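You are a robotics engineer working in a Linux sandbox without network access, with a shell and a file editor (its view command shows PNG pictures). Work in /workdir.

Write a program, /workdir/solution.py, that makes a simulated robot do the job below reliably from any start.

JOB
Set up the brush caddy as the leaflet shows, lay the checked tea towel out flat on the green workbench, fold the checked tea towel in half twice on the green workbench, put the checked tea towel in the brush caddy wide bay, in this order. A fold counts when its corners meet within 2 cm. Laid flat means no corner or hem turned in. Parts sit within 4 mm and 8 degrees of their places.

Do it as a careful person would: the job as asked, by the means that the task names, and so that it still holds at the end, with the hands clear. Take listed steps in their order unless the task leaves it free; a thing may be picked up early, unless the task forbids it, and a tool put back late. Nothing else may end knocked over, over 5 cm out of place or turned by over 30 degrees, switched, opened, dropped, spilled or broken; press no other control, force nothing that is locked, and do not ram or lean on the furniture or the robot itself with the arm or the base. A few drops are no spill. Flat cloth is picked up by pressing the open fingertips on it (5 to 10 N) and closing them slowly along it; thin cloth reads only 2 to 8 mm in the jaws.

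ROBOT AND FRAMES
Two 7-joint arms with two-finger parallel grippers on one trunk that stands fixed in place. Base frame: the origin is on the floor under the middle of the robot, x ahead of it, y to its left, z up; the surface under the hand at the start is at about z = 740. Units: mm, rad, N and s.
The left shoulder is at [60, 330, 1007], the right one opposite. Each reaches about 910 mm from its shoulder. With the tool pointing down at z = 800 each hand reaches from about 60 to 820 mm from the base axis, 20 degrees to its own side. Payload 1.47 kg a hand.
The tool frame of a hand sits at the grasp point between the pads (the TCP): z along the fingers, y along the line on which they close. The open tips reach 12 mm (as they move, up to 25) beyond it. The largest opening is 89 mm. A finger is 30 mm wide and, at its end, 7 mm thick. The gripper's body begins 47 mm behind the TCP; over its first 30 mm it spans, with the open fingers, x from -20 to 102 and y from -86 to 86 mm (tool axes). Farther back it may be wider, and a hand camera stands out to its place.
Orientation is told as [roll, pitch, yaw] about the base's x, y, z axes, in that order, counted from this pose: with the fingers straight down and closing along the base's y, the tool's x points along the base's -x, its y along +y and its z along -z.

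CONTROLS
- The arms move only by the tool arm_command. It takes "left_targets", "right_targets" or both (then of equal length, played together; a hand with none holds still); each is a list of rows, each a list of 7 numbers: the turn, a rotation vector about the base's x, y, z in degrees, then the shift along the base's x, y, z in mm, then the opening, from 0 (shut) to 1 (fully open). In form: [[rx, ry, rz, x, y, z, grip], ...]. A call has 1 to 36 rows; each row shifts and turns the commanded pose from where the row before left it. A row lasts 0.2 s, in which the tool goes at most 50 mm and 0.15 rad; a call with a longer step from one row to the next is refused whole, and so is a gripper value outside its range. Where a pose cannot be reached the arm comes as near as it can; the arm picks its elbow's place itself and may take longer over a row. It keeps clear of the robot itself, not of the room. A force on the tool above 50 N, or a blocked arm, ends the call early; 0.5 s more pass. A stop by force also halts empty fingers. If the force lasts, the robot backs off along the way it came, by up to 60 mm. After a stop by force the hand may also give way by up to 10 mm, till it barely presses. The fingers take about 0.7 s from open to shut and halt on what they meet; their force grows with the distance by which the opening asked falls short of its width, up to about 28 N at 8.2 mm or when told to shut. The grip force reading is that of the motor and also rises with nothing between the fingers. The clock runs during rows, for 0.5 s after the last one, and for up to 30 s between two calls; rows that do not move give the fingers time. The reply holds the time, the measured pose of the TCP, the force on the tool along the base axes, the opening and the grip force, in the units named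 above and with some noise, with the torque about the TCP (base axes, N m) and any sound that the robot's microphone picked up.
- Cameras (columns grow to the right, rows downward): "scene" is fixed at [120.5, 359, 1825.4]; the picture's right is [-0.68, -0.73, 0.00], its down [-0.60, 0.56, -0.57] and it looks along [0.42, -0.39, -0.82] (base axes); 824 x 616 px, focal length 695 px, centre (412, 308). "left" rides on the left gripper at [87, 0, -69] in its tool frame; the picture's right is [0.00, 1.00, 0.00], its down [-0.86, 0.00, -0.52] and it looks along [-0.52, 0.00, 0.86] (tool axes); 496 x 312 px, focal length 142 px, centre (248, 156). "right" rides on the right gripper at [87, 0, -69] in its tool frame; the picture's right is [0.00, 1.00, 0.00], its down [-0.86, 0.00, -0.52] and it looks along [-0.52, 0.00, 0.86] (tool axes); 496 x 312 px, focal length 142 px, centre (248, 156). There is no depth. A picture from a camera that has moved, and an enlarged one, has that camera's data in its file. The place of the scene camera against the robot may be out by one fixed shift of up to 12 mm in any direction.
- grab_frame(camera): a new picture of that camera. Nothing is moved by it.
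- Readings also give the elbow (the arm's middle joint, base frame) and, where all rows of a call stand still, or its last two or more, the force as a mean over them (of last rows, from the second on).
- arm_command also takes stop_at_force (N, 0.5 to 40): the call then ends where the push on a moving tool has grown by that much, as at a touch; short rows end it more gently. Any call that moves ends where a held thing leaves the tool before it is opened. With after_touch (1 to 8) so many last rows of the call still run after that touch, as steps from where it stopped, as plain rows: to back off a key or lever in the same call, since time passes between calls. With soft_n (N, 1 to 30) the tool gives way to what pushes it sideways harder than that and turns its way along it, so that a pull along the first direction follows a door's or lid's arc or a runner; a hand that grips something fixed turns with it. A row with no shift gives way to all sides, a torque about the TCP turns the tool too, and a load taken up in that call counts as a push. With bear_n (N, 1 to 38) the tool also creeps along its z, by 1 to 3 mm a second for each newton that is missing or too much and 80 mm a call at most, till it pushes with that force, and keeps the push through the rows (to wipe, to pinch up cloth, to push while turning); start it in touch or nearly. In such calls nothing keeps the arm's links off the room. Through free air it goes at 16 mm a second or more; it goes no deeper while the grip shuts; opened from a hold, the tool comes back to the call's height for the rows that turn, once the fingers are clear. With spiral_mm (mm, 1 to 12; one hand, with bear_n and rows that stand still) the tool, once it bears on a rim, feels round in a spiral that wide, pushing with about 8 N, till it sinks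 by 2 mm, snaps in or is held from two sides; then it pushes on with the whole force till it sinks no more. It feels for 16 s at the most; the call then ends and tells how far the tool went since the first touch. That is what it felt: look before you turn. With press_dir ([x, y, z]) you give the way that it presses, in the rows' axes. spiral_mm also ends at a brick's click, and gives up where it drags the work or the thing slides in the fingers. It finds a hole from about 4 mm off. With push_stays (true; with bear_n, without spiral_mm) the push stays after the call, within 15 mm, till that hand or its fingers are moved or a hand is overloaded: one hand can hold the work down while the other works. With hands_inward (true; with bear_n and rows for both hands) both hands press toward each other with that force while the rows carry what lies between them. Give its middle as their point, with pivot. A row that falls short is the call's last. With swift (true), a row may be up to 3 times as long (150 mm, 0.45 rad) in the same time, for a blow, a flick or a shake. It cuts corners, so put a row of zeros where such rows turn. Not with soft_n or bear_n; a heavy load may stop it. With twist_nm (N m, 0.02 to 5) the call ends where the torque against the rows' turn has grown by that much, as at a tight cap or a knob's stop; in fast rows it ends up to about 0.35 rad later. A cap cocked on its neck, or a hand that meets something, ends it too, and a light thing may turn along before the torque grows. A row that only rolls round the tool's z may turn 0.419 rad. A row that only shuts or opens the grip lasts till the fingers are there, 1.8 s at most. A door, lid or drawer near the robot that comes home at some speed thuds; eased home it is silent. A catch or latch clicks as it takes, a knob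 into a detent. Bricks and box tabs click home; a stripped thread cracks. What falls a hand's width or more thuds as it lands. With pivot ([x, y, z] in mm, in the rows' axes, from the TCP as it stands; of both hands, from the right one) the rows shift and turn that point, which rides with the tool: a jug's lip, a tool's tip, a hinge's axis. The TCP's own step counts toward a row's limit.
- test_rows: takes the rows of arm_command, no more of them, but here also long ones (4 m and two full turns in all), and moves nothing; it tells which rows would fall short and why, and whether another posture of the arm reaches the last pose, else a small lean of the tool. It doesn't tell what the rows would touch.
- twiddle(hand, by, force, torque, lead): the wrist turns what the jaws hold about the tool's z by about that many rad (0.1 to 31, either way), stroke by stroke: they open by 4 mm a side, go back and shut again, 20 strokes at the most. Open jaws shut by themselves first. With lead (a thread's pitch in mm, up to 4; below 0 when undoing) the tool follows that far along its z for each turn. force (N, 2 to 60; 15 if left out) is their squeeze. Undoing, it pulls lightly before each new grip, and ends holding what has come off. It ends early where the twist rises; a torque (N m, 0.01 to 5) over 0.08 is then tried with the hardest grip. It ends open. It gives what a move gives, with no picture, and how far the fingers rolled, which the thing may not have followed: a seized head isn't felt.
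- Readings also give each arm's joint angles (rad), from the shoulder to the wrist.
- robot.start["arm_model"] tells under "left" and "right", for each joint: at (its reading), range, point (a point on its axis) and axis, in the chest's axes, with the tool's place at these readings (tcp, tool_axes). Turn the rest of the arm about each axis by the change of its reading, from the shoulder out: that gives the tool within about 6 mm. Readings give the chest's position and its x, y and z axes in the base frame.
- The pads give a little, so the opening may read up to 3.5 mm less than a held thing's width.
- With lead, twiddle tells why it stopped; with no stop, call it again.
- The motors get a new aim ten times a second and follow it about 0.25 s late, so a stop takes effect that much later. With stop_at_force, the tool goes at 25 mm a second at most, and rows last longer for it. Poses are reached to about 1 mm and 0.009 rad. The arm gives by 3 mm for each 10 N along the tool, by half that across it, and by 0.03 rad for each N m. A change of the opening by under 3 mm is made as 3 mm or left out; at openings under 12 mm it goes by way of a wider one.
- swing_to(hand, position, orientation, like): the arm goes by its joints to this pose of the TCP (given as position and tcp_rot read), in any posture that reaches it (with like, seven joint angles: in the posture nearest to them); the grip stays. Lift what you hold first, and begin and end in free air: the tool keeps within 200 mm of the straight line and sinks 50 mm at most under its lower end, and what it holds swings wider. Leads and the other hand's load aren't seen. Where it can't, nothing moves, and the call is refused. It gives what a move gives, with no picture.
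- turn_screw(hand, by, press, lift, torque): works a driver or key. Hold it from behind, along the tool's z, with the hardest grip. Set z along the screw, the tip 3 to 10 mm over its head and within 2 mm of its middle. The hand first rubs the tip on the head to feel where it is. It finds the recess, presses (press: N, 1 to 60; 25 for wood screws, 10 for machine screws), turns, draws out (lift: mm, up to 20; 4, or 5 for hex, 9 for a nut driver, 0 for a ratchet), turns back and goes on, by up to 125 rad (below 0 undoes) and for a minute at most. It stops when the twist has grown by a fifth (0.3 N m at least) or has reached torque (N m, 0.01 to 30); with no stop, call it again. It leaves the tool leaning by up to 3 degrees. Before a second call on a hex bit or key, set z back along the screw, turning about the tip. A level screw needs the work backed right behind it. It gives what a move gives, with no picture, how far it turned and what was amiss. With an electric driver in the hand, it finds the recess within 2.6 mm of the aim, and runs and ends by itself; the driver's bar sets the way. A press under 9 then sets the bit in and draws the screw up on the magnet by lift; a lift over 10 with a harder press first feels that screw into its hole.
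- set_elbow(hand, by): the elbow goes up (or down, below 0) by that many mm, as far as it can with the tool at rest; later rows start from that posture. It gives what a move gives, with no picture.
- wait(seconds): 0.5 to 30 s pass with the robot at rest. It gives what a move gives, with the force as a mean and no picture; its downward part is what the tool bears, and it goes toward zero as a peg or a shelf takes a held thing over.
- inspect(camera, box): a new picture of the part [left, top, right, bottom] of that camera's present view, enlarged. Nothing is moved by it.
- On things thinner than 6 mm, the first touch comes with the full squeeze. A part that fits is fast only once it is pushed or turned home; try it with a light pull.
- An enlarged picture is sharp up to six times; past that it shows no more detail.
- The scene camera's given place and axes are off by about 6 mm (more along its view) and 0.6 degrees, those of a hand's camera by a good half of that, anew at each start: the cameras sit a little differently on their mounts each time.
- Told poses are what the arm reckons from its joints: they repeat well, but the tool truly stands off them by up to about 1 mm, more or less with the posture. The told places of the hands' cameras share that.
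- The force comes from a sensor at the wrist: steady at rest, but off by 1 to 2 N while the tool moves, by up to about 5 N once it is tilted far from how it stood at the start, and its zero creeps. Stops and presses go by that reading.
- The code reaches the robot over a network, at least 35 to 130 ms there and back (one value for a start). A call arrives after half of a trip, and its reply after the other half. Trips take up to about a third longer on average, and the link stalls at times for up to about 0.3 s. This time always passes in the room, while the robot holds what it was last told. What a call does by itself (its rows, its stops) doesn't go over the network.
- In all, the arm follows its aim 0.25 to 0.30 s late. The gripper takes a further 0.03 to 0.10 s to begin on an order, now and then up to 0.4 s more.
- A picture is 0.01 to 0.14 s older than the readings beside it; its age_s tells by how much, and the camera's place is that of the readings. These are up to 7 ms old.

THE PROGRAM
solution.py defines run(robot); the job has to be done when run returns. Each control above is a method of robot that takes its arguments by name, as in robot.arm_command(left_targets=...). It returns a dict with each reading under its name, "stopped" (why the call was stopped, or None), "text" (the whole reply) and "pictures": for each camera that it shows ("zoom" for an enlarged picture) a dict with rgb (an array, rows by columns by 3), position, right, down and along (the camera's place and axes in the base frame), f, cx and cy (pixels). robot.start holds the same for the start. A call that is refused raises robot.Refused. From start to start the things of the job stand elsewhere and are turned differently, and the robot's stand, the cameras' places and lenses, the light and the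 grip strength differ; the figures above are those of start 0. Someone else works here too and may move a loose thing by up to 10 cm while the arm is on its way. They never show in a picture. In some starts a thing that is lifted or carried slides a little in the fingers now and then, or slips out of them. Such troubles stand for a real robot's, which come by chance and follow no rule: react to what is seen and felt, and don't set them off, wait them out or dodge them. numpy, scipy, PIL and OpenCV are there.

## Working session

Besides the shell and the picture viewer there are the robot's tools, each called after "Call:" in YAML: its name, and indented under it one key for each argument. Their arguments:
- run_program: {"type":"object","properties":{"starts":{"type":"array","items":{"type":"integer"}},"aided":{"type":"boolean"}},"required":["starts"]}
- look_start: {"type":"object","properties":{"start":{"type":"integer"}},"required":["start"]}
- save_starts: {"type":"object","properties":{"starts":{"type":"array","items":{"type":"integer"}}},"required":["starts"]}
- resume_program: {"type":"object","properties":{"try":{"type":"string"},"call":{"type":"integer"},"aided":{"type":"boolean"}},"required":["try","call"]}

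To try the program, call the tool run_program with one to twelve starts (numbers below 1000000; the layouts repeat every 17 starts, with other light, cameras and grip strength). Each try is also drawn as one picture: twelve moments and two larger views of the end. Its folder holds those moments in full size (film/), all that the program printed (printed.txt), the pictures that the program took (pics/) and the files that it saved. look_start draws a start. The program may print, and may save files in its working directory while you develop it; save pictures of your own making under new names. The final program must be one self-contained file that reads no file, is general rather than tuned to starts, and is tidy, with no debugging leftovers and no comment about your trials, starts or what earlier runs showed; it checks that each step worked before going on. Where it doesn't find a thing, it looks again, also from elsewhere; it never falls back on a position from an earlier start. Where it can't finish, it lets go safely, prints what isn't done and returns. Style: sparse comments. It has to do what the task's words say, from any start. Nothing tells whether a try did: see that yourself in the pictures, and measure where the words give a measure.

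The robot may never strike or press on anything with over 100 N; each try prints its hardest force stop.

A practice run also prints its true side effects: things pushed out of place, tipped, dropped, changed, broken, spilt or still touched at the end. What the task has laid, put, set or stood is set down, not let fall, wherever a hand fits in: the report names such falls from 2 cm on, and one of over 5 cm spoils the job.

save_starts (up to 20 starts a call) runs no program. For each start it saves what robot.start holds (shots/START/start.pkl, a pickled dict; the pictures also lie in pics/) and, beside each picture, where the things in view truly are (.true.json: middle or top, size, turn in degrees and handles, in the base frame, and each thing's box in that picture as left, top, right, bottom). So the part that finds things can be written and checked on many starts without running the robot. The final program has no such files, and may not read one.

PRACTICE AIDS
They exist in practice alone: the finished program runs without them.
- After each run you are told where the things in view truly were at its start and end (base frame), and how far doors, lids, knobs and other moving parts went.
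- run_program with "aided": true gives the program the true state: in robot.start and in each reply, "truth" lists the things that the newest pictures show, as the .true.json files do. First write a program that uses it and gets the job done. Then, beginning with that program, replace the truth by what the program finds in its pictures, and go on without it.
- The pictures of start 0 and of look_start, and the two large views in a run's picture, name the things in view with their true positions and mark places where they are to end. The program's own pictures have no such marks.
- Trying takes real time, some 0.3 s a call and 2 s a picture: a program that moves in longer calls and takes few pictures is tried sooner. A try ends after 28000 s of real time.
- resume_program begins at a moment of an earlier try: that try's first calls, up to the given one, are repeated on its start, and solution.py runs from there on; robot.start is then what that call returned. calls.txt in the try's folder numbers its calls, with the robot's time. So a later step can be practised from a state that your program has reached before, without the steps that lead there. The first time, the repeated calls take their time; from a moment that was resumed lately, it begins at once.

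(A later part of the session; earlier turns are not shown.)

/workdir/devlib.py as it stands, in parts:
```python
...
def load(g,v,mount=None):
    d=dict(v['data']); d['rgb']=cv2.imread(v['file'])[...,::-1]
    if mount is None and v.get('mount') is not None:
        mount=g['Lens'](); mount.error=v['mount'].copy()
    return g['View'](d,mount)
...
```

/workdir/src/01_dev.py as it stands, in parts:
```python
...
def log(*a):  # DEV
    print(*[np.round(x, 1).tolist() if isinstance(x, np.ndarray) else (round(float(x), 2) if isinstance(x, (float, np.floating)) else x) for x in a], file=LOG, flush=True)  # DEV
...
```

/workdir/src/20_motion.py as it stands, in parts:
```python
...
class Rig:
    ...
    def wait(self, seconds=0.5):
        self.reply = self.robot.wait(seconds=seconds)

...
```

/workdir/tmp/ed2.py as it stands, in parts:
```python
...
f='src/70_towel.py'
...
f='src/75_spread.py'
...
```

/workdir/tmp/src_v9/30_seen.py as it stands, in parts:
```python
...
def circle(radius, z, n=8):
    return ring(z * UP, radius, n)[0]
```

```bash
cd /workdir && cat tmp/f2.py | head -40; for d in runs/088_* runs/089_*; do awk -v n=${d##*/} '/^MARK fold2/{f=1; printf "%s: ", n} f&&/^PINCH/{printf "%s %s/%s  ", substr($2,1,1), $(NF-1), $NF} f&&/^SAY fold2/{sub(/.*\] [0-9.]+ \[/,"["); print; f=0} f&&/^TROUBLE/{print; f=0}' $d/log.txt; done
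```

```text
import sys,glob,re,ast,numpy as np
for d in sorted(sum([glob.glob(f'/workdir/runs/{r}_*') for r in sys.argv[1].split()],[])):
    P=[]
    for l in open(d+'/log.txt'):
        if l.startswith('TOWEL'): C=np.array(ast.literal_eval(l[6:l.index(']]')+2]),float)
        if l.startswith('MARK fold2'): P=[]; C0=C
        if l.startswith('PINCH'): P.append(l.split()[1][0]+' '+' '.join(l.split()[-2:]))
        if l.startswith('SPY quarters'): Q=np.array(ast.literal_eval(l[l.index('[['):l.index(']]')+2]),float); J=l.split()[-2:]
        if l.startswith('SAY fold2') or l.startswith('SAY stowed'):
            o=sorted(range(4),key=lambda k:(round(C0[k,0]/150),C0[k,2]))
            print(d.split('/')[-1],l.split()[1],' '.join('%d:%s'%(k,(C[k]-[*C.mean(0)[:2],740]).round().astype(int).tolist()) for k in o), *([P,J,'hang',(Q[o]-Q.mean(0)).round().astype(int).tolist()] if 'fold2' in l else []))
088_start68: l 5.5/4.3  r 8.8/14.1  [25, 46, 35, 23, 12, 12] [4, 1, 6, 1]
088_start69: l 4.8/2.5  r 5.2/4.4  [5, 11, 15, 8, 12, 6] [4, 3, 4, 8]
088_start71: l 3.5/25.8  r 7.5/3.4  [5, 9, 14, 8, 15, 21] [3, 5, 1, 1]
088_start73: l 2.1/28.1  r 6.1/9.2  [9, 10, 5, 6, 11, 10] [7, 7, 1, 5]
088_start74: l 5.5/3.4  r 8.1/11.0  [14, 15, 7, 11, 14, 9] [5, 6, 3, 3]
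088_start78: l 5.6/4.8  r 9.9/24.9  [200, 199, 133, 34, 113, 130] [10, 20, 2, 2]
088_start79: l 8.1/5.2  r 4.0/27.8  [6, 13, 12, 18, 17, 3] [8, 7, 2, 1]
088_start83: l 5.6/2.9  r 2.4/23.9  r 5.2/16.9  [3, 13, 21, 10, 21, 28] [12, 10, 1, 27]
089_start100: l 5.9/3.3  r 4.5/27.9  [10, 10, 13, 11, 19, 15] [8, 3, 1, 1]
089_start101: l 4.1/25.4  r 2.4/27.4  r 3.5/28.0  [44, 43, 48, 38, 22, 58] [11, 1, 1, 8]
089_start85: l 2.1/22.6  r 3.3/22.9  [21, 27, 18, 25, 29, 43] [9, 1, 5, 1]
089_start87: l 2.0/23.4  r 9.6/28.1  r 4.0/28.1  [17, 25, 17, 12, 8, 9] [9, 8, 1, 5]
089_start87: l 3.6/25.6  r 4.4/25.5  [2, 7, 8, 7, 9, 12] [2, 3, 8, 1]
089_start89: l 7.1/2.2  r 9.9/21.1  r 3.7/20.6  [20, 11, 17, 19, 35, 20] [6, 1, 1, 1]
089_start92: l 2.5/27.7  r 3.1/28.1  [9, 13, 20, 5, 19, 20] [4, 5, 3, 18]
089_start93: l 2.9/22.4  r 10.1/17.9  r 4.3/21.9  [16, 9, 9, 12, 18, 6] [9, 4, 3, 4]
089_start94: l 6.0/4.7  r 9.2/25.5  r 4.4/16.8  [9, 28, 42, 19, 38, 31] [1, 3, 1, 13]
089_start95: l 6.8/5.2  r 7.2/11.9  [13, 38, 7, 25, 13, 37] [1, 1, 3, 6]
089_start97: l 3.0/28.3  r 4.2/25.3  [5, 10, 8, 7, 11, 10] [7, 8, 1, 1]
```

```bash
cd /workdir && python3 tmp/f2.py "089" | grep -v stowed | cut -c1-330; cat tmp/closes.py | head -30; cat tmp/spies.py
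```

```text
089_start100 fold2 1:[-4, 8, 3] 0:[0, 0, 8] 2:[-6, -3, 1] 3:[9, -6, 1] ['l 5.9 3.3', 'r 4.5 27.9'] ['2.5', '3.9'] hang [[-5, 0, -5], [-12, -7, 1], [-1, -1, -10], [19, 7, 13]]
089_start101 fold2 3:[21, 20, 8] 0:[9, -26, 11] 2:[-29, -8, 1] 1:[0, 16, 1] ['l 4.1 25.4', 'r 2.4 27.4', 'r 3.5 28.0'] ['3.5', '3.2'] hang [[-9, 14, 10], [-8, -12, 12], [4, -4, -26], [14, 0, 4]]
089_start85 fold2 3:[12, -17, 1] 0:[-1, -7, 9] 2:[-18, 14, 5] 1:[6, 11, 1] ['l 2.1 22.6', 'r 3.3 22.9'] ['2.1', '3.3'] hang [[-4, -18, 12], [-28, -5, 4], [6, 9, -20], [26, 13, 4]]
089_start87 fold2 0:[-11, 9, 9] 1:[4, 2, 8] 3:[0, -4, 5] 2:[7, -7, 1] ['l 2.0 23.4', 'r 9.6 28.1', 'r 4.0 28.1'] ['2.0', '4.0'] hang [[-10, 10, -11], [-4, -2, 10], [6, -1, -1], [8, -6, 3]]
089_start87 fold2 1:[-3, 1, 3] 2:[-1, -4, 8] 0:[-2, 0, 2] 3:[6, 2, 1] ['l 3.6 25.6', 'r 4.4 25.5'] ['3.2', '4.4'] hang [[-4, 2, -3], [-15, -3, 2], [6, -3, -5], [13, 5, 6]]
089_start89 fold2 1:[-10, 15, 1] 0:[4, 1, 6] 2:[-6, -3, 1] 3:[12, -12, 1] ['l 7.1 2.2', 'r 9.9 21.1', 'r 3.7 20.6'] ['2.8', '3.7'] hang [[-6, 12, -8], [-18, -4, 8], [6, 2, -9], [18, -10, 10]]
089_start92 fold2 0:[-8, 1, 4] 3:[5, 8, 18] 1:[-1, -5, 5] 2:[4, -5, 3] ['l 2.5 27.7', 'r 3.1 28.1'] ['2.5', '3.1'] hang [[1, 1, -5], [-21, 9, 7], [4, -5, -3], [16, -5, 2]]
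089_start93 fold2 1:[10, -6, 4] 0:[-6, -2, 9] 3:[-4, 6, 4] 2:[0, 2, 3] ['l 2.9 22.4', 'r 10.1 17.9', 'r 4.3 21.9'] ['2.2', '4.3'] hang [[-9, -6, 14], [-14, 2, -6], [8, 7, -8], [14, -4, 0]]
089_start94 fold2 2:[-12, 6, 1] 3:[12, 22, 13] 1:[-3, -11, 3] 0:[4, -17, 1] ['l 6.0 4.7', 'r 9.2 25.5', 'r 4.4 16.8'] ['2.1', '3.9'] hang [[-3, 5, -9], [-9, 8, 9], [5, -1, -5], [7, -13, 5]]
089_start95 fold2 2:[-21, 14, 3] 3:[11, -4, 6] 1:[0, 0, 1] 0:[9, -9, 1] ['l 6.8 5.2', 'r 7.2 11.9'] ['2.3', '2.9'] hang [[-14, 12, -19], [-20, -8, 13], [16, 5, 0], [18, -9, 7]]
089_start97 fold2 0:[-3, 0, 7] 1:[2, -2, 8] 3:[-2, 5, 1] 2:[4, -3, 1] ['l 3.0 28.3', 'r 4.2 25.3'] ['3.0', '4.2'] hang [[-12, 2, -4], [-13, -4, 4], [10, 8, -2], [14, -5, 2]]
import sys,cv2,glob,pickle,numpy as np
"""closes.py 'run:start ...' [W] [cols]: close pictures"""
ims=[]; W=int(sys.argv[2]) if len(sys.argv)>2 else 600; c=int(sys.argv[3]) if len(sys.argv)>3 else 4
for spec in sys.argv[1].split():
    r,s=spec.split(':'); d=f'runs/{r}_start{s}'
    fs=[f for f in sorted(glob.glob(d+'/pics/*.png'),key=lambda f:int(f.split('/')[-1].split('_')[0])) if '/000_' not in f]
    with open(d+'/views.pkl','rb') as f:
        while True:
            try: v=pickle.load(f)
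            except EOFError: break
            if v['tag']=='close' and v['n']<=len(fs):
                im=cv2.resize(cv2.imread(fs[v['n']-1]),(W,W*5//6),interpolation=cv2.INTER_AREA); cv2.putText(im,spec,(2,20),0,.7,(0,255,255),2); ims.append(im)
while len(ims)%c: ims.append(ims[0]*0)
cv2.imwrite('tmp/m.png',np.vstack([np.hstack(ims[i:i+c]) for i in range(0,len(ims),c)]))
import sys,glob,cv2,numpy as np,re
"""spies.py run 'starts' first count [W] [cols]: spy pictures"""
run=sys.argv[1]; a,n=int(sys.argv[3]),int(sys.argv[4]); W=int(sys.argv[5]) if len(sys.argv)>5 else 400; rows=[]
for s in sys.argv[2].split():
    d=f'runs/{run}_start{s}'; fs=[f for f in sorted(glob.glob(d+'/pics/*.png'),key=lambda f:int(f.split('/')[-1].split('_')[0])) if '/000_' not in f]; ims=[]
    for l in [l.split() for l in open(d+'/log.txt') if l.startswith('SPY')][a:a+n]:
        im=cv2.imread(fs[int(l[2])-1]); im=cv2.resize(im,(W,W*3//4),interpolation=cv2.INTER_AREA); cv2.putText(im,s+' '+l[1],(2,18),0,.6,(0,255,255),2); ims.append(im)
    rows.append(ims+[np.zeros((W*3//4,W,3),np.uint8)]*(n-len(ims)))
if len(sys.argv)>6:
    c=int(sys.argv[6]); f=sum(rows,[]); f+=[f[0]*0]*(-len(f)%c); rows=[f[i:i+c] for i in range(0,len(f),c)]
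cv2.imwrite('tmp/m.png',np.vstack([np.hstack(r) for r in rows]))
```

```bash
cd /workdir && python3 tmp/closes.py "089:101 089:85 089:87 089:89 089:94 089:95 089:92 089:100 089:93 089:97" 480 4
```

```text
(no output)
```

View /workdir/tmp/m.png

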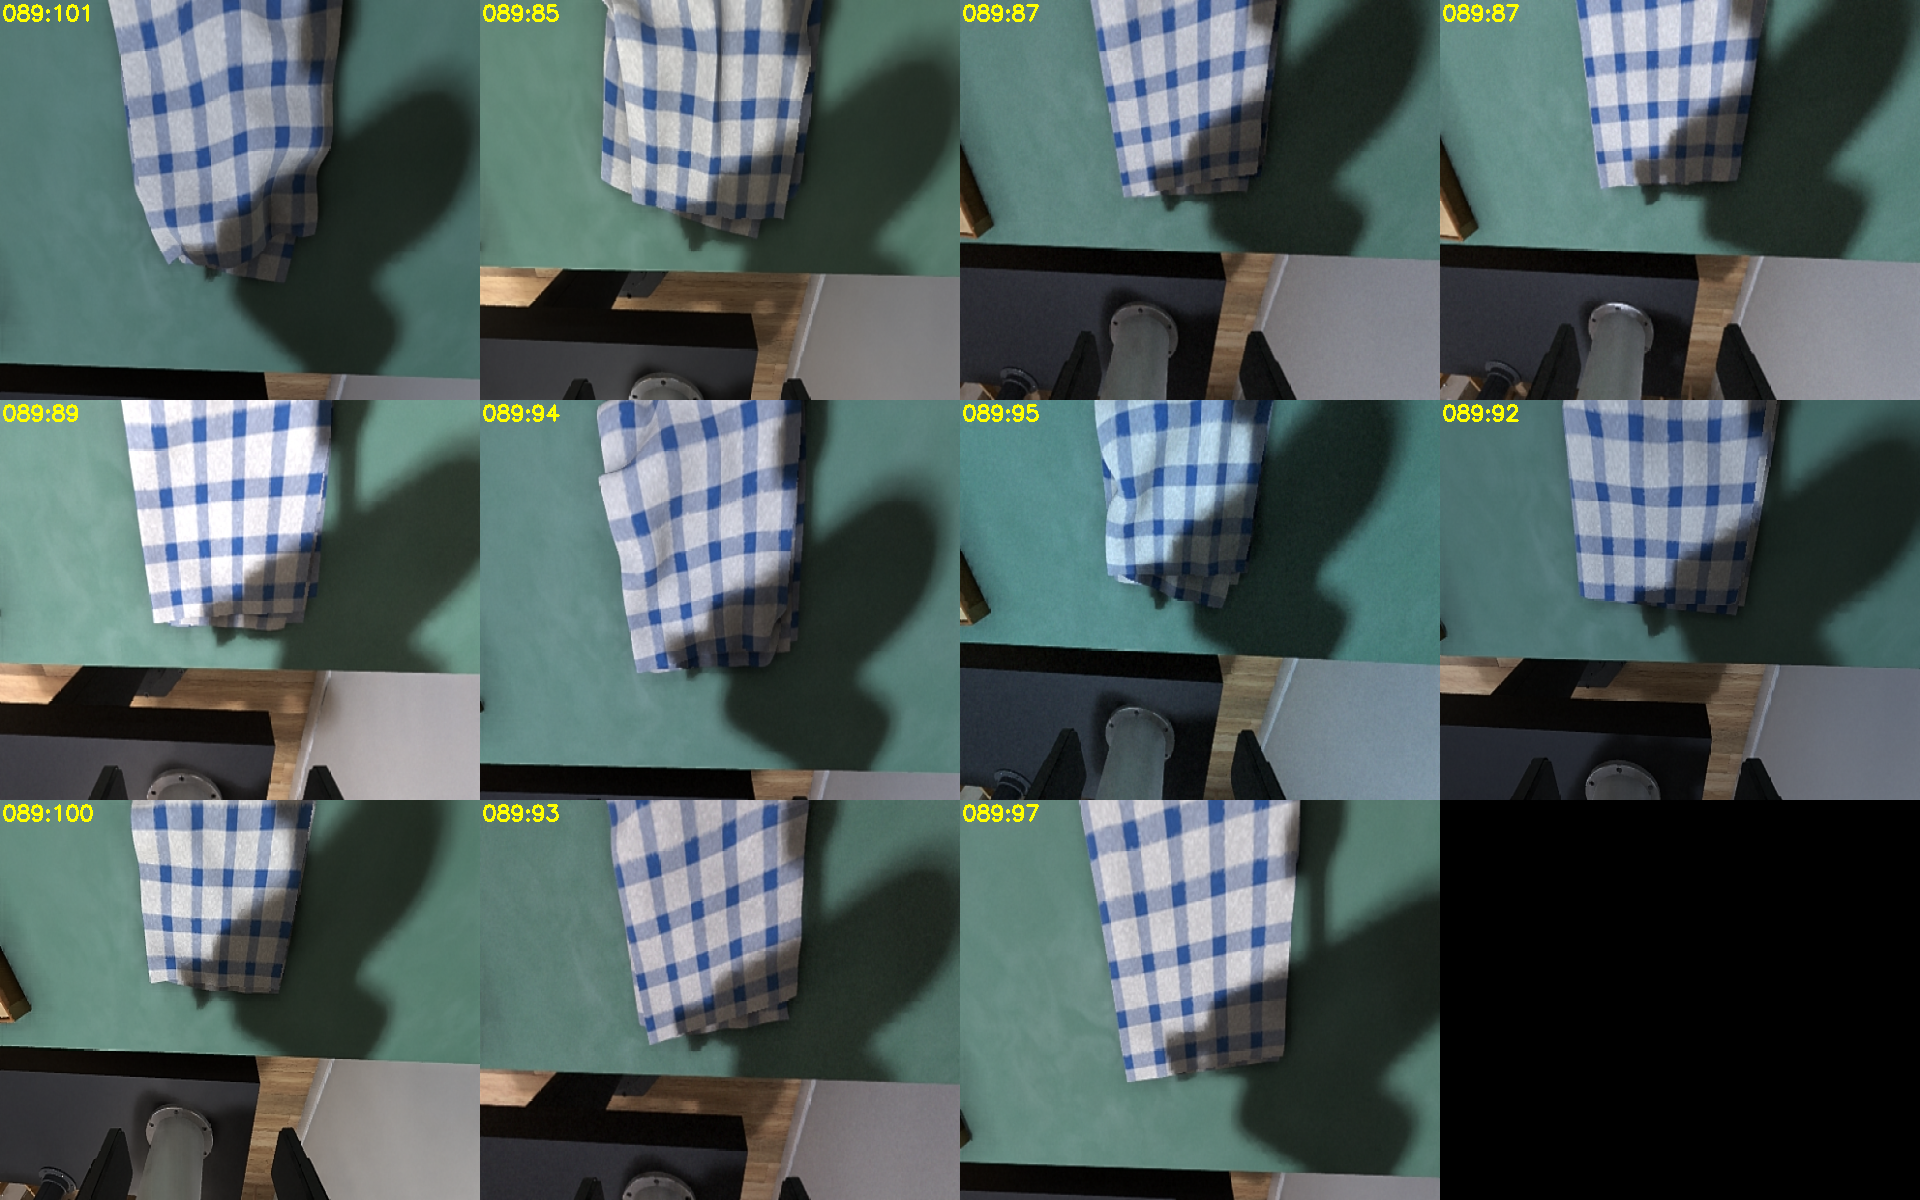

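```bash
cd /workdir && for s in 89 94 95 101 97 100; do echo == $s; awk '/^MARK fold2/{f=1} f&&/^SPY/{exit} f&&(/^PINCH/||/bear_n|stop_at/||p){print; p=/bear_n/}' runs/089_start$s/log.txt | grep -E ' r |PINCH right' | sed -E 's/rt[0-9]+ //; s/j3 [-0-9.]+//; s/.press_dir.*//' | cut -c1-170; done; python3 tmp/f2.py "080 081 082 083 084 085 086 087" | grep -v stowed | cut -c1-170
```

```text
== 89
   . 887.6 r 1 [439.7, -446.5, 768.2] y89 l10  F [0.0, 0.1, 1.4] g 43.1 1.0 {'stop_at_force': 2.5} stopped in row 1 (right hand): the force on the tool changed by as much
   . 890.8 r 8 [440.5, -447.9, 769.1] y89 l10  F [-2.2, -0.8, 11.1] g 16.4 2.1 {'bear_n': 11, 
   . 893.3 r 8 [438.9, -446.8, 774.4] y89 l10  F [0.3, -0.1, -0.1] g 9.9 21.1  
PINCH right [438.8, -442.7, 751.3] 89.46 10.09 9.9 21.1
   . 894.5 r 1 [439.0, -446.8, 769.8] y89 l10  F [0.4, -0.1, 1.3] g 9.9 20.6 {'stop_at_force': 2.5} stopped in row 1 (right hand): the force on the tool changed by as muc
   . 902.2 r 8 [440.4, -447.1, 767.3] y89 l10  F [-0.1, 0.9, 7.7] g 43.7 0.9 {'bear_n': 9, 
   . 903.0 r 1 [438.7, -446.6, 793.2] y89 l10  F [0.1, -0.1, -0.2] g 43.1 0.0  
   . 905.5 r 1 [437.9, -446.4, 768.2] y89 l10  F [0.6, 0.0, 0.9] g 47.1 0.4 {'stop_at_force': 2.5} stopped in row 1 (right hand): the force on the tool changed by as much
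   . 907.9 r 8 [441.6, -447.6, 769.2] y89 l10  F [1.8, -0.5, 10.8] g 20.8 2.2 {'bear_n': 11, 
   . 911.2 r 8 [438.3, -446.3, 773.1] y89 l10  F [0.4, -0.1, 0.0] g 3.7 20.6  
PINCH right [438.3, -442.1, 750.0] 89.4 10.2 3.7 20.6
== 94
   . 1236.0 r 1 [438.6, -449.1, 768.6] y89 l10  F [-0.5, 0.3, 1.0] g 43.2 0.1 {'stop_at_force': 2.5} stopped in row 1 (right hand): the force on the tool changed by as mu
   . 1238.6 r 8 [440.0, -450.4, 769.3] y89 l10  F [0.2, 0.4, 9.7] g 14.0 2.2 {'bear_n': 11, 
   . 1241.1 r 8 [437.6, -448.5, 774.0] y89 l10  F [-0.3, 0.0, -0.6] g 9.2 25.5  
PINCH right [437.7, -444.4, 750.9] 89.31 9.97 9.2 25.5
   . 1242.3 r 1 [438.0, -448.7, 769.7] y89 l10  F [-0.2, 0.2, 0.9] g 9.2 25.5 {'stop_at_force': 2.5} stopped in row 1 (right hand): the force on the tool changed by as mu
   . 1245.3 r 8 [439.1, -449.4, 766.9] y89 l10  F [-1.3, 1.3, 10.5] g 43.7 1.6 {'bear_n': 9, 
   . 1246.1 r 1 [437.8, -448.4, 792.2] y89 l10  F [-0.3, 0.3, -0.6] g 42.3 0.1  
   . 1248.7 r 1 [439.2, -449.4, 768.0] y90 l10  F [-0.3, 0.0, 0.7] g 47.1 0.4 {'stop_at_force': 2.5} stopped in row 1 (right hand): the force on the tool changed by as mu
   . 1251.9 r 8 [440.5, -450.2, 769.5] y90 l10  F [-0.3, 0.4, 9.4] g 18.4 1.6 {'bear_n': 11, 
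   . 1254.9 r 8 [438.2, -448.9, 774.1] y90 l10  F [0.0, 0.2, -0.6] g 4.4 16.8  
PINCH right [438.2, -444.8, 751.0] 89.74 10.08 4.4 16.8
== 95
   . 1143.1 r 1 [419.2, -448.6, 768.5] y88 l10  F [0.0, -0.1, 1.2] g 43.6 0.1 {'stop_at_force': 2.5} stopped in row 1 (right hand): the force on the tool changed by as mu
   . 1146.1 r 8 [421.4, -449.7, 769.4] y88 l9  F [-0.5, 0.3, 11.8] g 14.0 2.5 {'bear_n': 11, 
   . 1153.5 r 8 [419.1, -448.2, 773.6] y88 l10  F [0.1, 0.1, -0.6] g 7.2 11.9  
PINCH right [419.0, -444.2, 750.4] 88.45 9.81 7.2 11.9
== 101
   . 1110.1 r 1 [439.9, -450.1, 768.2] y88 l10  F [-0.1, 0.3, 2.2] g 43.5 0.3 {'stop_at_force': 2.5} stopped in row 1 (right hand): the force on the tool changed by as mu
   . 1113.7 r 8 [441.4, -451.9, 769.0] y88 l10  F [-1.5, -0.4, 11.7] g 16.7 2.1 {'bear_n': 11, 
   . 1116.8 r 8 [439.7, -449.8, 774.9] y88 l10  F [-0.3, 0.9, 0.9] g 2.4 27.4  
PINCH right [439.9, -445.8, 751.8] 88.45 9.91 2.4 27.4
   . 1117.8 r 1 [440.2, -450.0, 774.4] y88 l10  F [-0.4, 0.7, 2.0] g 2.4 27.8 {'stop_at_force': 2.5} stopped in row 1 (right hand): the force on the tool changed by as mu
   . 1120.4 r 8 [441.3, -451.0, 767.3] y88 l10  F [-1.3, 1.0, 9.3] g 43.5 0.8 {'bear_n': 9, 
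   . 1121.3 r 1 [440.3, -450.7, 793.6] y88 l10  F [-0.3, 0.0, 0.2] g 42.9 0.1  
   . 1123.9 r 1 [440.2, -450.7, 767.8] y88 l10  F [-0.6, -0.1, 2.1] g 46.7 0.0 {'stop_at_force': 2.5} stopped in row 1 (right hand): the force on the tool changed by as m
   . 1127.1 r 8 [443.8, -452.8, 768.9] y88 l10  F [1.4, 0.8, 12.2] g 20.0 1.7 {'bear_n': 11, 
   . 1130.1 r 8 [439.7, -450.5, 773.6] y88 l10  F [0.1, 2.4, 1.2] g 3.5 28.0  
PINCH right [439.8, -446.4, 750.5] 88.29 9.97 3.5 28.0
== 97
   . 683.3 r 1 [441.9, -445.9, 768.5] y89 l10  F [-0.4, -0.6, 1.5] g 42.9 0.6 {'stop_at_force': 2.5} stopped in row 1 (right hand): the force on the tool changed by as mu
   . 685.9 r 8 [442.5, -447.0, 769.5] y89 l10  F [-1.1, -0.2, 10.7] g 16.0 1.8 {'bear_n': 11, 
   . 694.0 r 8 [441.1, -445.2, 774.6] y89 l10  F [0.2, -0.4, 1.0] g 4.2 25.3  
PINCH right [441.1, -441.2, 751.4] 88.94 9.8 4.2 25.3
== 100
   . 973.3 r 1 [414.5, -445.0, 768.9] y88 l10  F [1.2, 0.1, 0.6] g 43.1 0.9 {'stop_at_force': 2.5} stopped in row 1 (right hand): the force on the tool changed by as much
   . 976.6 r 8 [416.6, -446.3, 769.8] y88 l10  F [0.0, -0.1, 10.1] g 15.1 2.4 {'bear_n': 11, 
   . 984.4 r 8 [414.3, -445.2, 775.5] y88 l10  F [0.1, 0.5, 2.1] g 4.5 27.9  
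PINCH right [414.3, -441.1, 752.4] 88.09 10.09 4.5 27.9
082_start0 fold2 0:[-11, 5, 3] 1:[2, 1, 12] 3:[-5, 2, 1] 2:[13, -8, 1] ['r 7.2 2.3', 'l 3.6 27.5'] ['3.1', '3.6'] hang [[-5, 5, -10], [-11, -4, 10], [5, 7, -10], [12, -9,
084_start0 fold2 0:[-11, 5, 3] 1:[3, 0, 12] 3:[-5, 1, 1] 2:[13, -7, 1] ['r 4.1 10.5', 'l 3.1 17.5'] ['3.1', '4.1'] hang [[-8, 5, -9], [-12, 0, 9], [4, 4, -9], [18, -8, 10
085_start0 fold2 0:[-4, 2, 5] 1:[0, 6, 13] 3:[-4, -2, 1] 2:[8, -6, 1] ['r 3.6 27.7', 'l 7.2 4.6'] ['3.1', '3.6'] hang [[-7, 3, -4], [-12, 6, 4], [3, -1, -4], [16, -8, 4]]
086_start0 fold2 0:[-5, 2, 5] 1:[-2, 8, 13] 3:[-3, -2, 1] 2:[9, -8, 1] ['r 4.1 27.7', 'l 7.7 4.5'] ['3.1', '4.1'] hang [[-8, 4, -5], [-14, 8, 0], [-1, -3, -3], [23, -9, 7
087_start1 fold2 2:[-26, 4, 6] 1:[-8, 0, 15] 3:[-22, -3, 1] 0:[55, -2, 1] ['r 2.4 25.1', 'r 3.2 24.1', 'l 5.2 4.1'] ['3.2', '3.2'] hang [[-8, 6, -11], [-16, 4, 10], [9, 2
087_start10 fold2 0:[2, 154, 15] 1:[-14, 154, 4] 2:[-10, -156, 3] 3:[22, -152, 6] ['r 9.0 12.2', 'l 6.4 4.3'] ['3.2', '8.3'] hang [[-8, 154, -9], [-11, 155, -20], [8, -15
087_start11 fold2 0:[-6, 159, 11] 3:[0, -153, 21] 1:[-6, 154, 12] 2:[11, -159, 21] ['r 2.2 27.3', 'r 4.1 9.6', 'l 5.9 4.3'] ['5.5', '4.1'] hang [[1, 160, -12], [5, -154, 
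087_start12 fold2 0:[-5, 4, 7] 1:[5, -1, 7] 3:[-3, 1, 6] 2:[2, -4, 3] ['r 6.4 9.4', 'l 5.2 6.6'] ['4.3', '4.9'] hang [[-7, 6, -5], [-5, -1, 8], [3, 0, -4], [8, -4, 1]]
087_start5 fold2 0:[-113, 114, 2] 3:[43, -146, 14] 1:[25, 172, 1] 2:[44, -140, 21] ['r 2.4 27.7', 'r 4.0 22.5', 'l 2.4 19.9'] ['2.4', '4.0'] hang [[-65, 107, -82], [39, -
087_start7 fold2 2:[-2, -2, 3] 1:[3, -2, 11] 3:[-2, 3, 2] 0:[1, 1, 1] ['r 8.0 4.4', 'l 3.5 24.3'] ['3.5', '4.5'] hang [[-4, -2, -5], [-12, 0, 6], [0, 4, -4], [16, -2, 3]]
087_start8 fold2 0:[-103, 105, 5] 1:[30, 169, 2] 3:[34, -137, 24] 2:[38, -138, 22] ['r 2.4 27.8', 'r 4.0 10.3', 'l 1.9 27.2'] ['1.9', '4.0'] hang [[-40, 97, -81], [20, 16
```

```bash
cd /workdir && cat tmp/lastclose.py | head -12; python3 - <<'E'
import glob,cv2,numpy as np,json
rows=[]
for d in ['089_start87','089_start100','089_start92','089_start93','089_start97','088_start79']:
    d='runs/'+d
    fs=[f for f in sorted(glob.glob(d+'/pics/*.png'),key=lambda f:int(f.split('/')[-1].split('_')[0])) if '/000_' not in f]
    l=[l.split() for l in open(d+'/log.txt') if l.startswith('SPY over')][-1]
    a=cv2.resize(cv2.imread(fs[int(l[3])-1]),(400,300))
    p=sorted(glob.glob(d+'/plan*.png'))[-1]; j=json.load(open(p.replace('png','json'))); im=cv2.imread(p); o=np.array(j['origin']); C=np.array(j['truth']['own_corners'])
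    c=(o-np.array(j['truth']['centre'])[:2]).astype(int); im=cv2.copyMakeBorder(im,200,200,200,200,0)
    r0,c0=c[0]+200-125,c[1]+200-125; b=cv2.resize(im[r0:r0+250,c0:c0+250],(400,400),interpolation=cv2.INTER_CUBIC)
    for k,q in enumerate(C):
        u=((o-q[:2])+200-[r0,c0])*1.6; cv2.circle(b,(int(u[1]),int(u[0])),3,(0,0,255),1); cv2.putText(b,str(k),(int(u[1])+3,int(u[0])),0,.5,(0,0,255),1)
    cv2.putText(a,d[5:],(2,18),0,.6,(0,255,255),2); rows.append(np.vstack([a,b]))
    print(d,' '.join(l[2:]))
    print([x.strip() for x in open(d+'/log.txt') if x.startswith('SCOOP')], C.tolist())
cv2.imwrite('tmp/m.png',np.vstack([np.hstack(rows[:3]),np.hstack(rows[3:])]))
E
python3 tmp/f2.py "088 089" | grep -B1 stowed | cut -c1-100
```

```text
import sys,cv2,glob,pickle,numpy as np
ims=[]; W=420; c=4
for d in sys.argv[1:]:
    d=d.replace('/log.txt','')
    fs=[f for f in sorted(glob.glob(d+'/pics/*.png'),key=lambda f:int(f.split('/')[-1].split('_')[0])) if '/000_' not in f]
    vs=[]
    with open(d+'/views.pkl','rb') as f:
        while True:
            try: v=pickle.load(f)
            except EOFError: break
            if v['tag']=='close' and v['n']<=len(fs): vs.append(v)
    if not vs: continue
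runs/089_start87 bay 185 [[212, -86, 767], [207, -93, 774], [196, -102, 783], [231, -75, 776]] 0.08 [11, 28, 24, 17, 30, 45] 53.6 10.4
['SCOOP 10.8 [368.2, -404.3, 767.5]'] [[254.0, -93.0, 749.0], [256.0, -97.0, 749.0], [259.0, -103.0, 755.0], [265.0, -77.0, 749.0]]
runs/089_start100 bay 141 [[195, -119, 784], [213, -110, 768], [220, -123, 767], [239, -123, 791]] 0.07 [26, 30, 45, 15, 37, 31] 54.3 5.9
['SCOOP 6.4 [365.2, -402.3, 767.8]'] [[268.0, -115.0, 761.0], [254.0, -107.0, 755.0], [257.0, -121.0, 750.0], [275.0, -127.0, 749.0]]
runs/089_start92 bay 134 [[241, -103, 781], [252, -104, 778], [253, -110, 783], [230, -85, 797]] 0.1 [11, 14, 26, 8, 35, 37] 53.6 5.9
['SCOOP 7.8 [387.3, -403.7, 767.7]'] [[297.0, -104.0, 752.0], [300.0, -109.0, 753.0], [305.0, -115.0, 751.0], [311.0, -95.0, 768.0]]
runs/089_start93 bay 132 [[249, -95, 763], [251, -98, 776], [264, -96, 761], [264, -89, 762]] 0.07 [13, 15, 16, 20, 21, 7] 53.6 6.1
['SCOOP 6.8 [394.8, -400.8, 768.2]'] [[297.0, -92.0, 765.0], [307.0, -93.0, 761.0], [300.0, -95.0, 754.0], [300.0, -90.0, 755.0]]
runs/089_start97 bay 110 [[186, 8, 763], [188, 9, 777], [216, 1, 765], [209, 11, 763]] 0.08 [14, 31, 23, 31, 25, 12] 53.6 6.8
['SCOOP 7.2 [396.3, -405.2, 767.9]'] [[237.0, 3.0, 757.0], [248.0, 4.0, 758.0], [240.0, 0.0, 749.0], [239.0, 6.0, 751.0]]
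runs/088_start79 bay 150 [[266, -137, 783], [280, -129, 761], [284, -141, 762], [294, -135, 765]] 0.08 [27, 28, 33, 13, 16, 12] 53.6 7.2
['SCOOP 8.1 [397.3, -401.0, 767.7]'] [[327.0, -136.0, 755.0], [308.0, -128.0, 756.0], [311.0, -141.0, 751.0], [320.0, -138.0, 749.0]]
088_start69 fold2 0:[-7, 2, 4] 3:[7, -2, 8] 1:[-2, 4, 3] 2:[2, -4, 4] ['l 4.8 2.5', 'r 5.2 4.4'] ['1
088_start69 stowed 0:[-4, 2, 13] 3:[7, -1, 15] 1:[-2, 5, 11] 2:[-2, -5, 11]
088_start71 fold2 0:[-2, -3, 3] 1:[2, -1, 5] 3:[-7, 10, 1] 2:[7, -5, 1] ['l 3.5 25.8', 'r 7.5 3.4'] 
088_start71 stowed 0:[-5, -4, 14] 1:[5, 1, 16] 3:[-7, 4, 9] 2:[7, 0, 9]
088_start73 fold2 0:[-4, 0, 7] 1:[4, -3, 7] 3:[-4, 4, 5] 2:[4, -2, 1] ['l 2.1 28.1', 'r 6.1 9.2'] ['
088_start73 stowed 0:[-4, 3, 17] 1:[8, 0, 16] 3:[-2, 3, 15] 2:[0, -7, 9]
088_start74 fold2 0:[-6, 6, 5] 1:[8, 2, 6] 3:[-5, -2, 3] 2:[2, -6, 3] ['l 5.5 3.4', 'r 8.1 11.0'] ['
088_start74 stowed 0:[-4, 5, 13] 1:[6, 4, 14] 3:[-4, -1, 11] 2:[1, -7, 11]
--
088_start79 fold2 1:[-7, 8, 7] 0:[-3, 2, 8] 2:[4, -6, 2] 3:[5, -4, 1] ['l 8.1 5.2', 'r 4.0 27.8'] ['
088_start79 stowed 1:[-8, 8, 16] 0:[10, 0, 15] 2:[-6, -5, 11] 3:[4, -2, 9]
088_start83 fold2 0:[-6, -2, 12] 3:[8, 5, 27] 1:[-4, -1, 10] 2:[2, -3, 1] ['l 5.6 2.9', 'r 2.4 23.9'
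088_start83 stowed 0:[-6, -1, 19] 3:[9, 13, 36] 1:[-4, 0, 17] 2:[2, -11, 9]
089_start100 fold2 1:[-4, 8, 3] 0:[0, 0, 8] 2:[-6, -3, 1] 3:[9, -6, 1] ['l 5.9 3.3', 'r 4.5 27.9'] [
089_start100 stowed 1:[-10, 10, 15] 0:[4, 2, 21] 2:[-6, -4, 10] 3:[12, -10, 9]
--
089_start87 fold2 1:[-3, 1, 3] 2:[-1, -4, 8] 0:[-2, 0, 2] 3:[6, 2, 1] ['l 3.6 25.6', 'r 4.4 25.5'] [
089_start87 stowed 1:[-2, -4, 9] 2:[0, -10, 15] 0:[-4, 0, 9] 3:[6, 16, 9]
--
089_start92 fold2 0:[-8, 1, 4] 3:[5, 8, 18] 1:[-1, -5, 5] 2:[4, -5, 3] ['l 2.5 27.7', 'r 3.1 28.1'] 
089_start92 stowed 0:[-6, 2, 12] 3:[8, 11, 28] 1:[-3, -3, 13] 2:[2, -9, 11]
089_start93 fold2 1:[10, -6, 4] 0:[-6, -2, 9] 3:[-4, 6, 4] 2:[0, 2, 3] ['l 2.9 22.4', 'r 10.1 17.9',
089_start93 stowed 1:[6, 0, 21] 0:[-4, 0, 25] 3:[-1, 2, 15] 2:[-1, -2, 14]
--
089_start97 fold2 0:[-3, 0, 7] 1:[2, -2, 8] 3:[-2, 5, 1] 2:[4, -3, 1] ['l 3.0 28.3', 'r 4.2 25.3'] [
089_start97 stowed 0:[-4, 0, 17] 1:[7, 1, 18] 3:[-2, 3, 11] 2:[-1, -3, 9]
```

View /workdir/tmp/m.png

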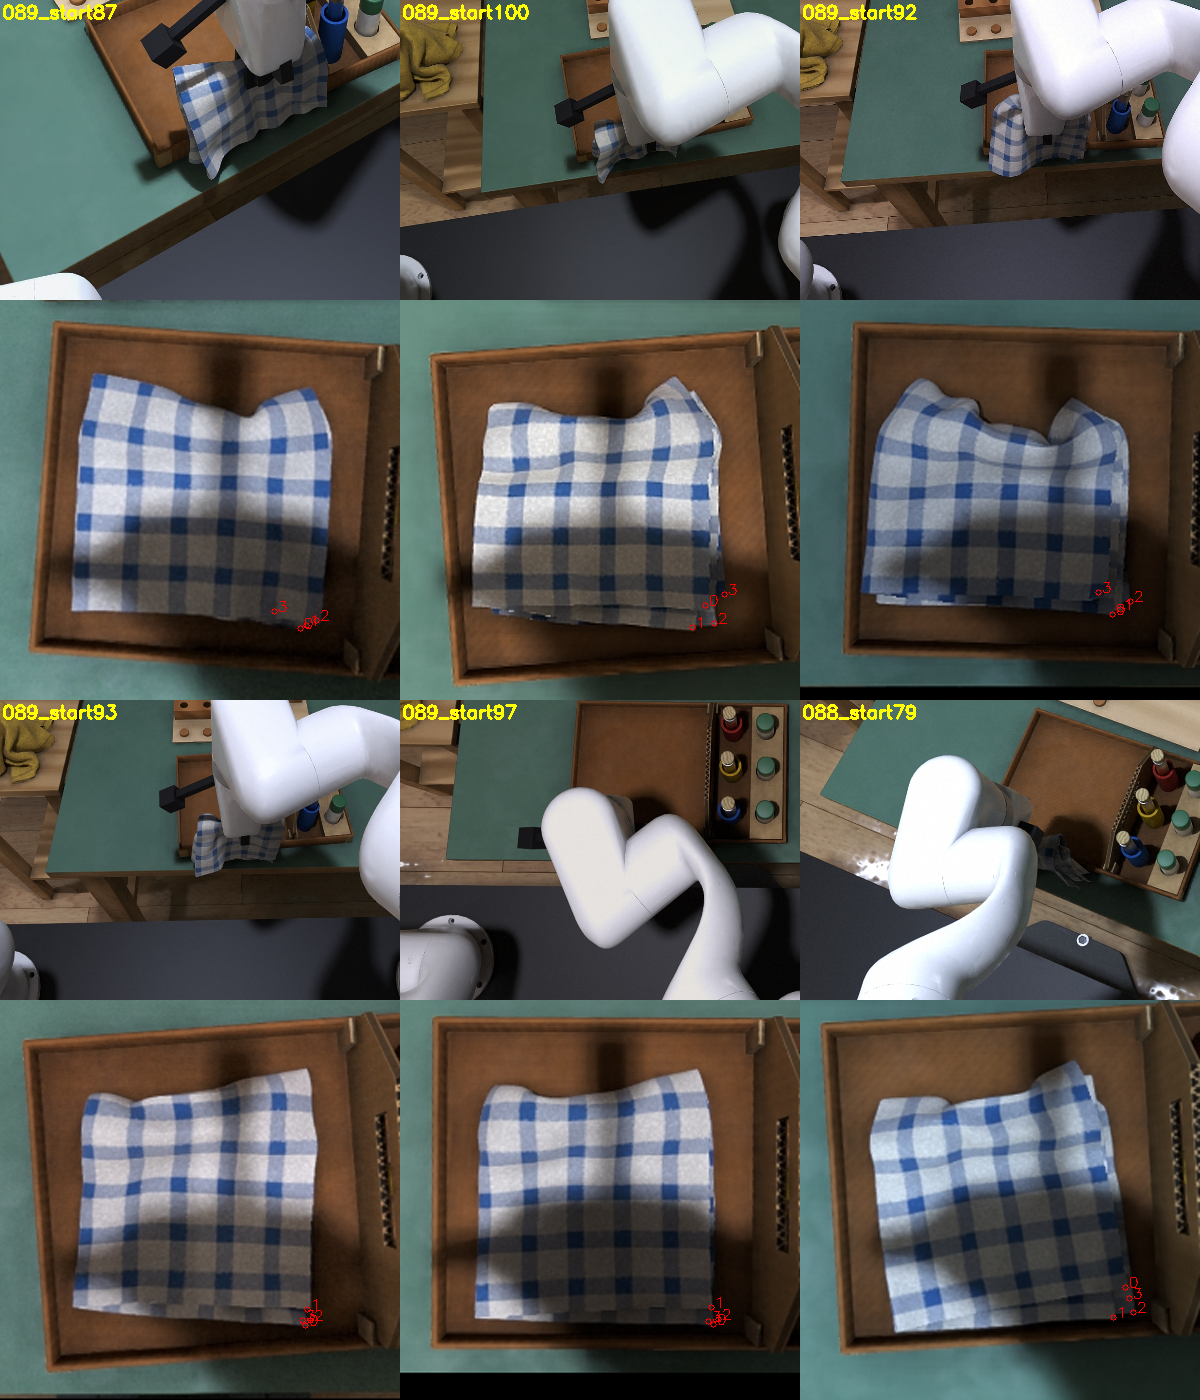

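```bash
cd /workdir && cp solution.py tmp/sol_089.py && cat > solution.py <<'E'
import time
def run(robot):
    print("wall", time.time() % 10000)
    robot.wait(seconds=10)
    print("wall", time.time() % 10000)
E
python3 -c "import time; print(time.time()%10000)"; for d in runs/087_* runs/088_* runs/089_*; do awk -v n=${d##*/} '/^   \. /{t=$2} /^MARK fold2/{printf "%s:%s ", n, t}' $d/log.txt; done; echo; sed -n 1,6p runs/089_start89/calls.txt | cut -c1-200
```

```text
8759.625780820847
087_start1:926.7 087_start10:1878.9 087_start11:779.4 087_start12:672.4 087_start5:955.9 087_start7:919.1 087_start8:797.9 088_start68:1073.9 088_start69:729.4 088_start71:671.2 088_start73:732.1 088_start74:737.5 088_start78:1194.6 088_start79:1006.7 088_start83:779.2 089_start100:940.0 089_start101:1084.6 089_start85:1128.7 089_start87:708.8 089_start87:1290.5 089_start89:855.5 089_start92:887.5 089_start93:935.3 089_start94:1203.7 089_start95:1112.2 089_start97:656.7 
1 0.8 s arm_command
2 6.6 s arm_command
3 12.2 s arm_command
4 12.3 s inspect
5 12.4 s inspect
6 12.5 s inspect
```

Call:
resume_program:
  try: "089_start89"
  call: 12
  aided: true

```text
start 89: the program ran to its end; ended at 28 s after 1 calls; force stops 0; side effects: none; picture: runs/090_start89/film.png
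truly, at the start (base frame, mm): brush caddy middle [385.0, -44.0, 760.0], turned -87.0 degrees; caddy handle middle [638.0, -50.0, 791.0], turned -91.0 degrees; red tube middle [553.0, 78.0, 783.0], turned -91.0 degrees; red stencil brush middle [606.0, 27.0, 811.0], turned -91.0 degrees; paste stick middle [567.0, -82.0, 787.0], turned 87.0 degrees; yellow tube middle [552.0, 28.0, 783.0], turned -91.0 degrees; yellow stencil brush middle [608.0, 127.0, 811.0], turned -91.0 degrees; paste stick middle [598.0, -132.0, 787.0], turned -86.0 degrees; blue tube middle [652.0, 114.0, 783.0], turned -35.0 degrees; blue stencil brush middle [607.0, 77.0, 811.0], turned -91.0 degrees; paste stick middle [546.0, -270.0, 781.0], turned -51.0 degrees; checked tea towel middle [530.0, -431.0, 764.0], its own corners [[520.0, -322.0, 741.0], [489.0, -436.0, 741.0], [532.0, -534.0, 741.0], [507.0, -369.0, 771.0]], 16% lying open; green workbench top [648.0, -248.0, 740.0], turned -90.0 degrees; brush caddy wide bay top [383.0, 11.0, 748.0], turned -87.0 degrees; small yellow t-shirt middle [519.0, 487.0, 772.0], its own corners (two of the hem, then the upper outer ends) [[428.0, 457.0, 746.0], [515.0, 449.0, 742.0], [593.0, 416.0, 743.0], [487.0, 582.0, 741.0]], the middle of its top edge [608.0, 533.0, 747.0], 23% lying open; brush board middle [592.0, 3.0, 758.0], turned -91.0 degrees
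truly, at the end (base frame, mm): brush caddy middle [385.0, -44.0, 760.0], turned -87.0 degrees; caddy handle middle [638.0, -50.0, 791.0], turned -91.0 degrees; red tube middle [553.0, 78.0, 783.0], turned -91.0 degrees; red stencil brush middle [606.0, 27.0, 811.0], turned -91.0 degrees; paste stick middle [567.0, -82.0, 787.0], turned 87.0 degrees; yellow tube middle [552.0, 28.0, 783.0], turned -91.0 degrees; yellow stencil brush middle [608.0, 127.0, 811.0], turned -91.0 degrees; paste stick middle [598.0, -132.0, 787.0], turned -86.0 degrees; blue tube middle [652.0, 114.0, 783.0], turned -35.0 degrees; blue stencil brush middle [607.0, 77.0, 811.0], turned -91.0 degrees; paste stick middle [546.0, -270.0, 781.0], turned -51.0 degrees; checked tea towel middle [530.0, -431.0, 764.0], its own corners [[520.0, -322.0, 741.0], [489.0, -436.0, 741.0], [532.0, -534.0, 741.0], [507.0, -369.0, 771.0]], 16% lying open; green workbench top [648.0, -248.0, 740.0], turned -90.0 degrees; brush caddy wide bay top [383.0, 11.0, 748.0], turned -87.0 degrees; small yellow t-shirt middle [519.0, 487.0, 772.0], its own corners (two of the hem, then the upper outer ends) [[428.0, 457.0, 746.0], [515.0, 449.0, 742.0], [593.0, 416.0, 743.0], [487.0, 582.0, 741.0]], the middle of its top edge [608.0, 533.0, 747.0], 23% lying open
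wall 8835.356643915176
wall 8842.955689907074
```

Call:
resume_program:
  try: "089_start94"
  call: 12
  aided: true

```text
start 94: the program ran to its end; ended at 28 s after 1 calls; force stops 0; side effects: none; picture: runs/091_start94/film.png
truly, at the start (base frame, mm): brush caddy middle [355.0, -79.0, 760.0], turned -90.0 degrees; caddy handle middle [583.0, -126.0, 791.0], turned -91.0 degrees; red tube middle [497.0, 2.0, 783.0], turned -91.0 degrees; red stencil brush middle [550.0, -49.0, 811.0], turned -91.0 degrees; paste stick middle [543.0, -93.0, 787.0], turned -36.0 degrees; yellow tube middle [659.0, 51.0, 754.0], turned 97.0 degrees; yellow stencil brush middle [552.0, 51.0, 811.0], turned -91.0 degrees; paste stick middle [516.0, -152.0, 787.0], turned -177.0 degrees; blue tube middle [498.0, 52.0, 783.0], turned -91.0 degrees; blue stencil brush middle [551.0, 1.0, 811.0], turned -91.0 degrees; paste stick middle [513.0, -305.0, 781.0], turned 42.0 degrees; checked tea towel middle [446.0, -494.0, 761.0], its own corners [[427.0, -380.0, 741.0], [399.0, -489.0, 741.0], [426.0, -610.0, 741.0], [468.0, -442.0, 744.0]], 21% lying open; green workbench top [598.0, -348.0, 740.0], turned -90.0 degrees; brush caddy wide bay top [354.0, -24.0, 748.0], turned -90.0 degrees; small yellow t-shirt middle [469.0, 387.0, 772.0], its own corners (two of the hem, then the upper outer ends) [[378.0, 357.0, 746.0], [465.0, 348.0, 742.0], [544.0, 316.0, 743.0], [437.0, 482.0, 741.0]], the middle of its top edge [558.0, 433.0, 747.0], 23% lying open; brush board middle [536.0, -74.0, 758.0], turned -91.0 degrees
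truly, at the end (base frame, mm): brush caddy middle [355.0, -79.0, 760.0], turned -90.0 degrees; caddy handle middle [583.0, -126.0, 791.0], turned -91.0 degrees; red tube middle [497.0, 2.0, 783.0], turned -91.0 degrees; red stencil brush middle [550.0, -49.0, 811.0], turned -91.0 degrees; paste stick middle [543.0, -93.0, 787.0], turned -36.0 degrees; yellow tube middle [659.0, 51.0, 754.0], turned 97.0 degrees; yellow stencil brush middle [552.0, 51.0, 811.0], turned -91.0 degrees; paste stick middle [516.0, -152.0, 787.0], turned -177.0 degrees; blue tube middle [498.0, 52.0, 783.0], turned -91.0 degrees; blue stencil brush middle [551.0, 1.0, 811.0], turned -91.0 degrees; paste stick middle [513.0, -305.0, 781.0], turned 42.0 degrees; checked tea towel middle [446.0, -494.0, 761.0], its own corners [[427.0, -380.0, 741.0], [399.0, -489.0, 741.0], [426.0, -610.0, 741.0], [468.0, -442.0, 744.0]], 21% lying open; green workbench top [598.0, -348.0, 740.0], turned -90.0 degrees; brush caddy wide bay top [354.0, -24.0, 748.0], turned -90.0 degrees; small yellow t-shirt middle [469.0, 387.0, 772.0], its own corners (two of the hem, then the upper outer ends) [[378.0, 357.0, 746.0], [465.0, 348.0, 742.0], [544.0, 316.0, 743.0], [437.0, 482.0, 741.0]], the middle of its top edge [558.0, 433.0, 747.0], 23% lying open
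wall 8896.319389343262
wall 8903.27476477623
```

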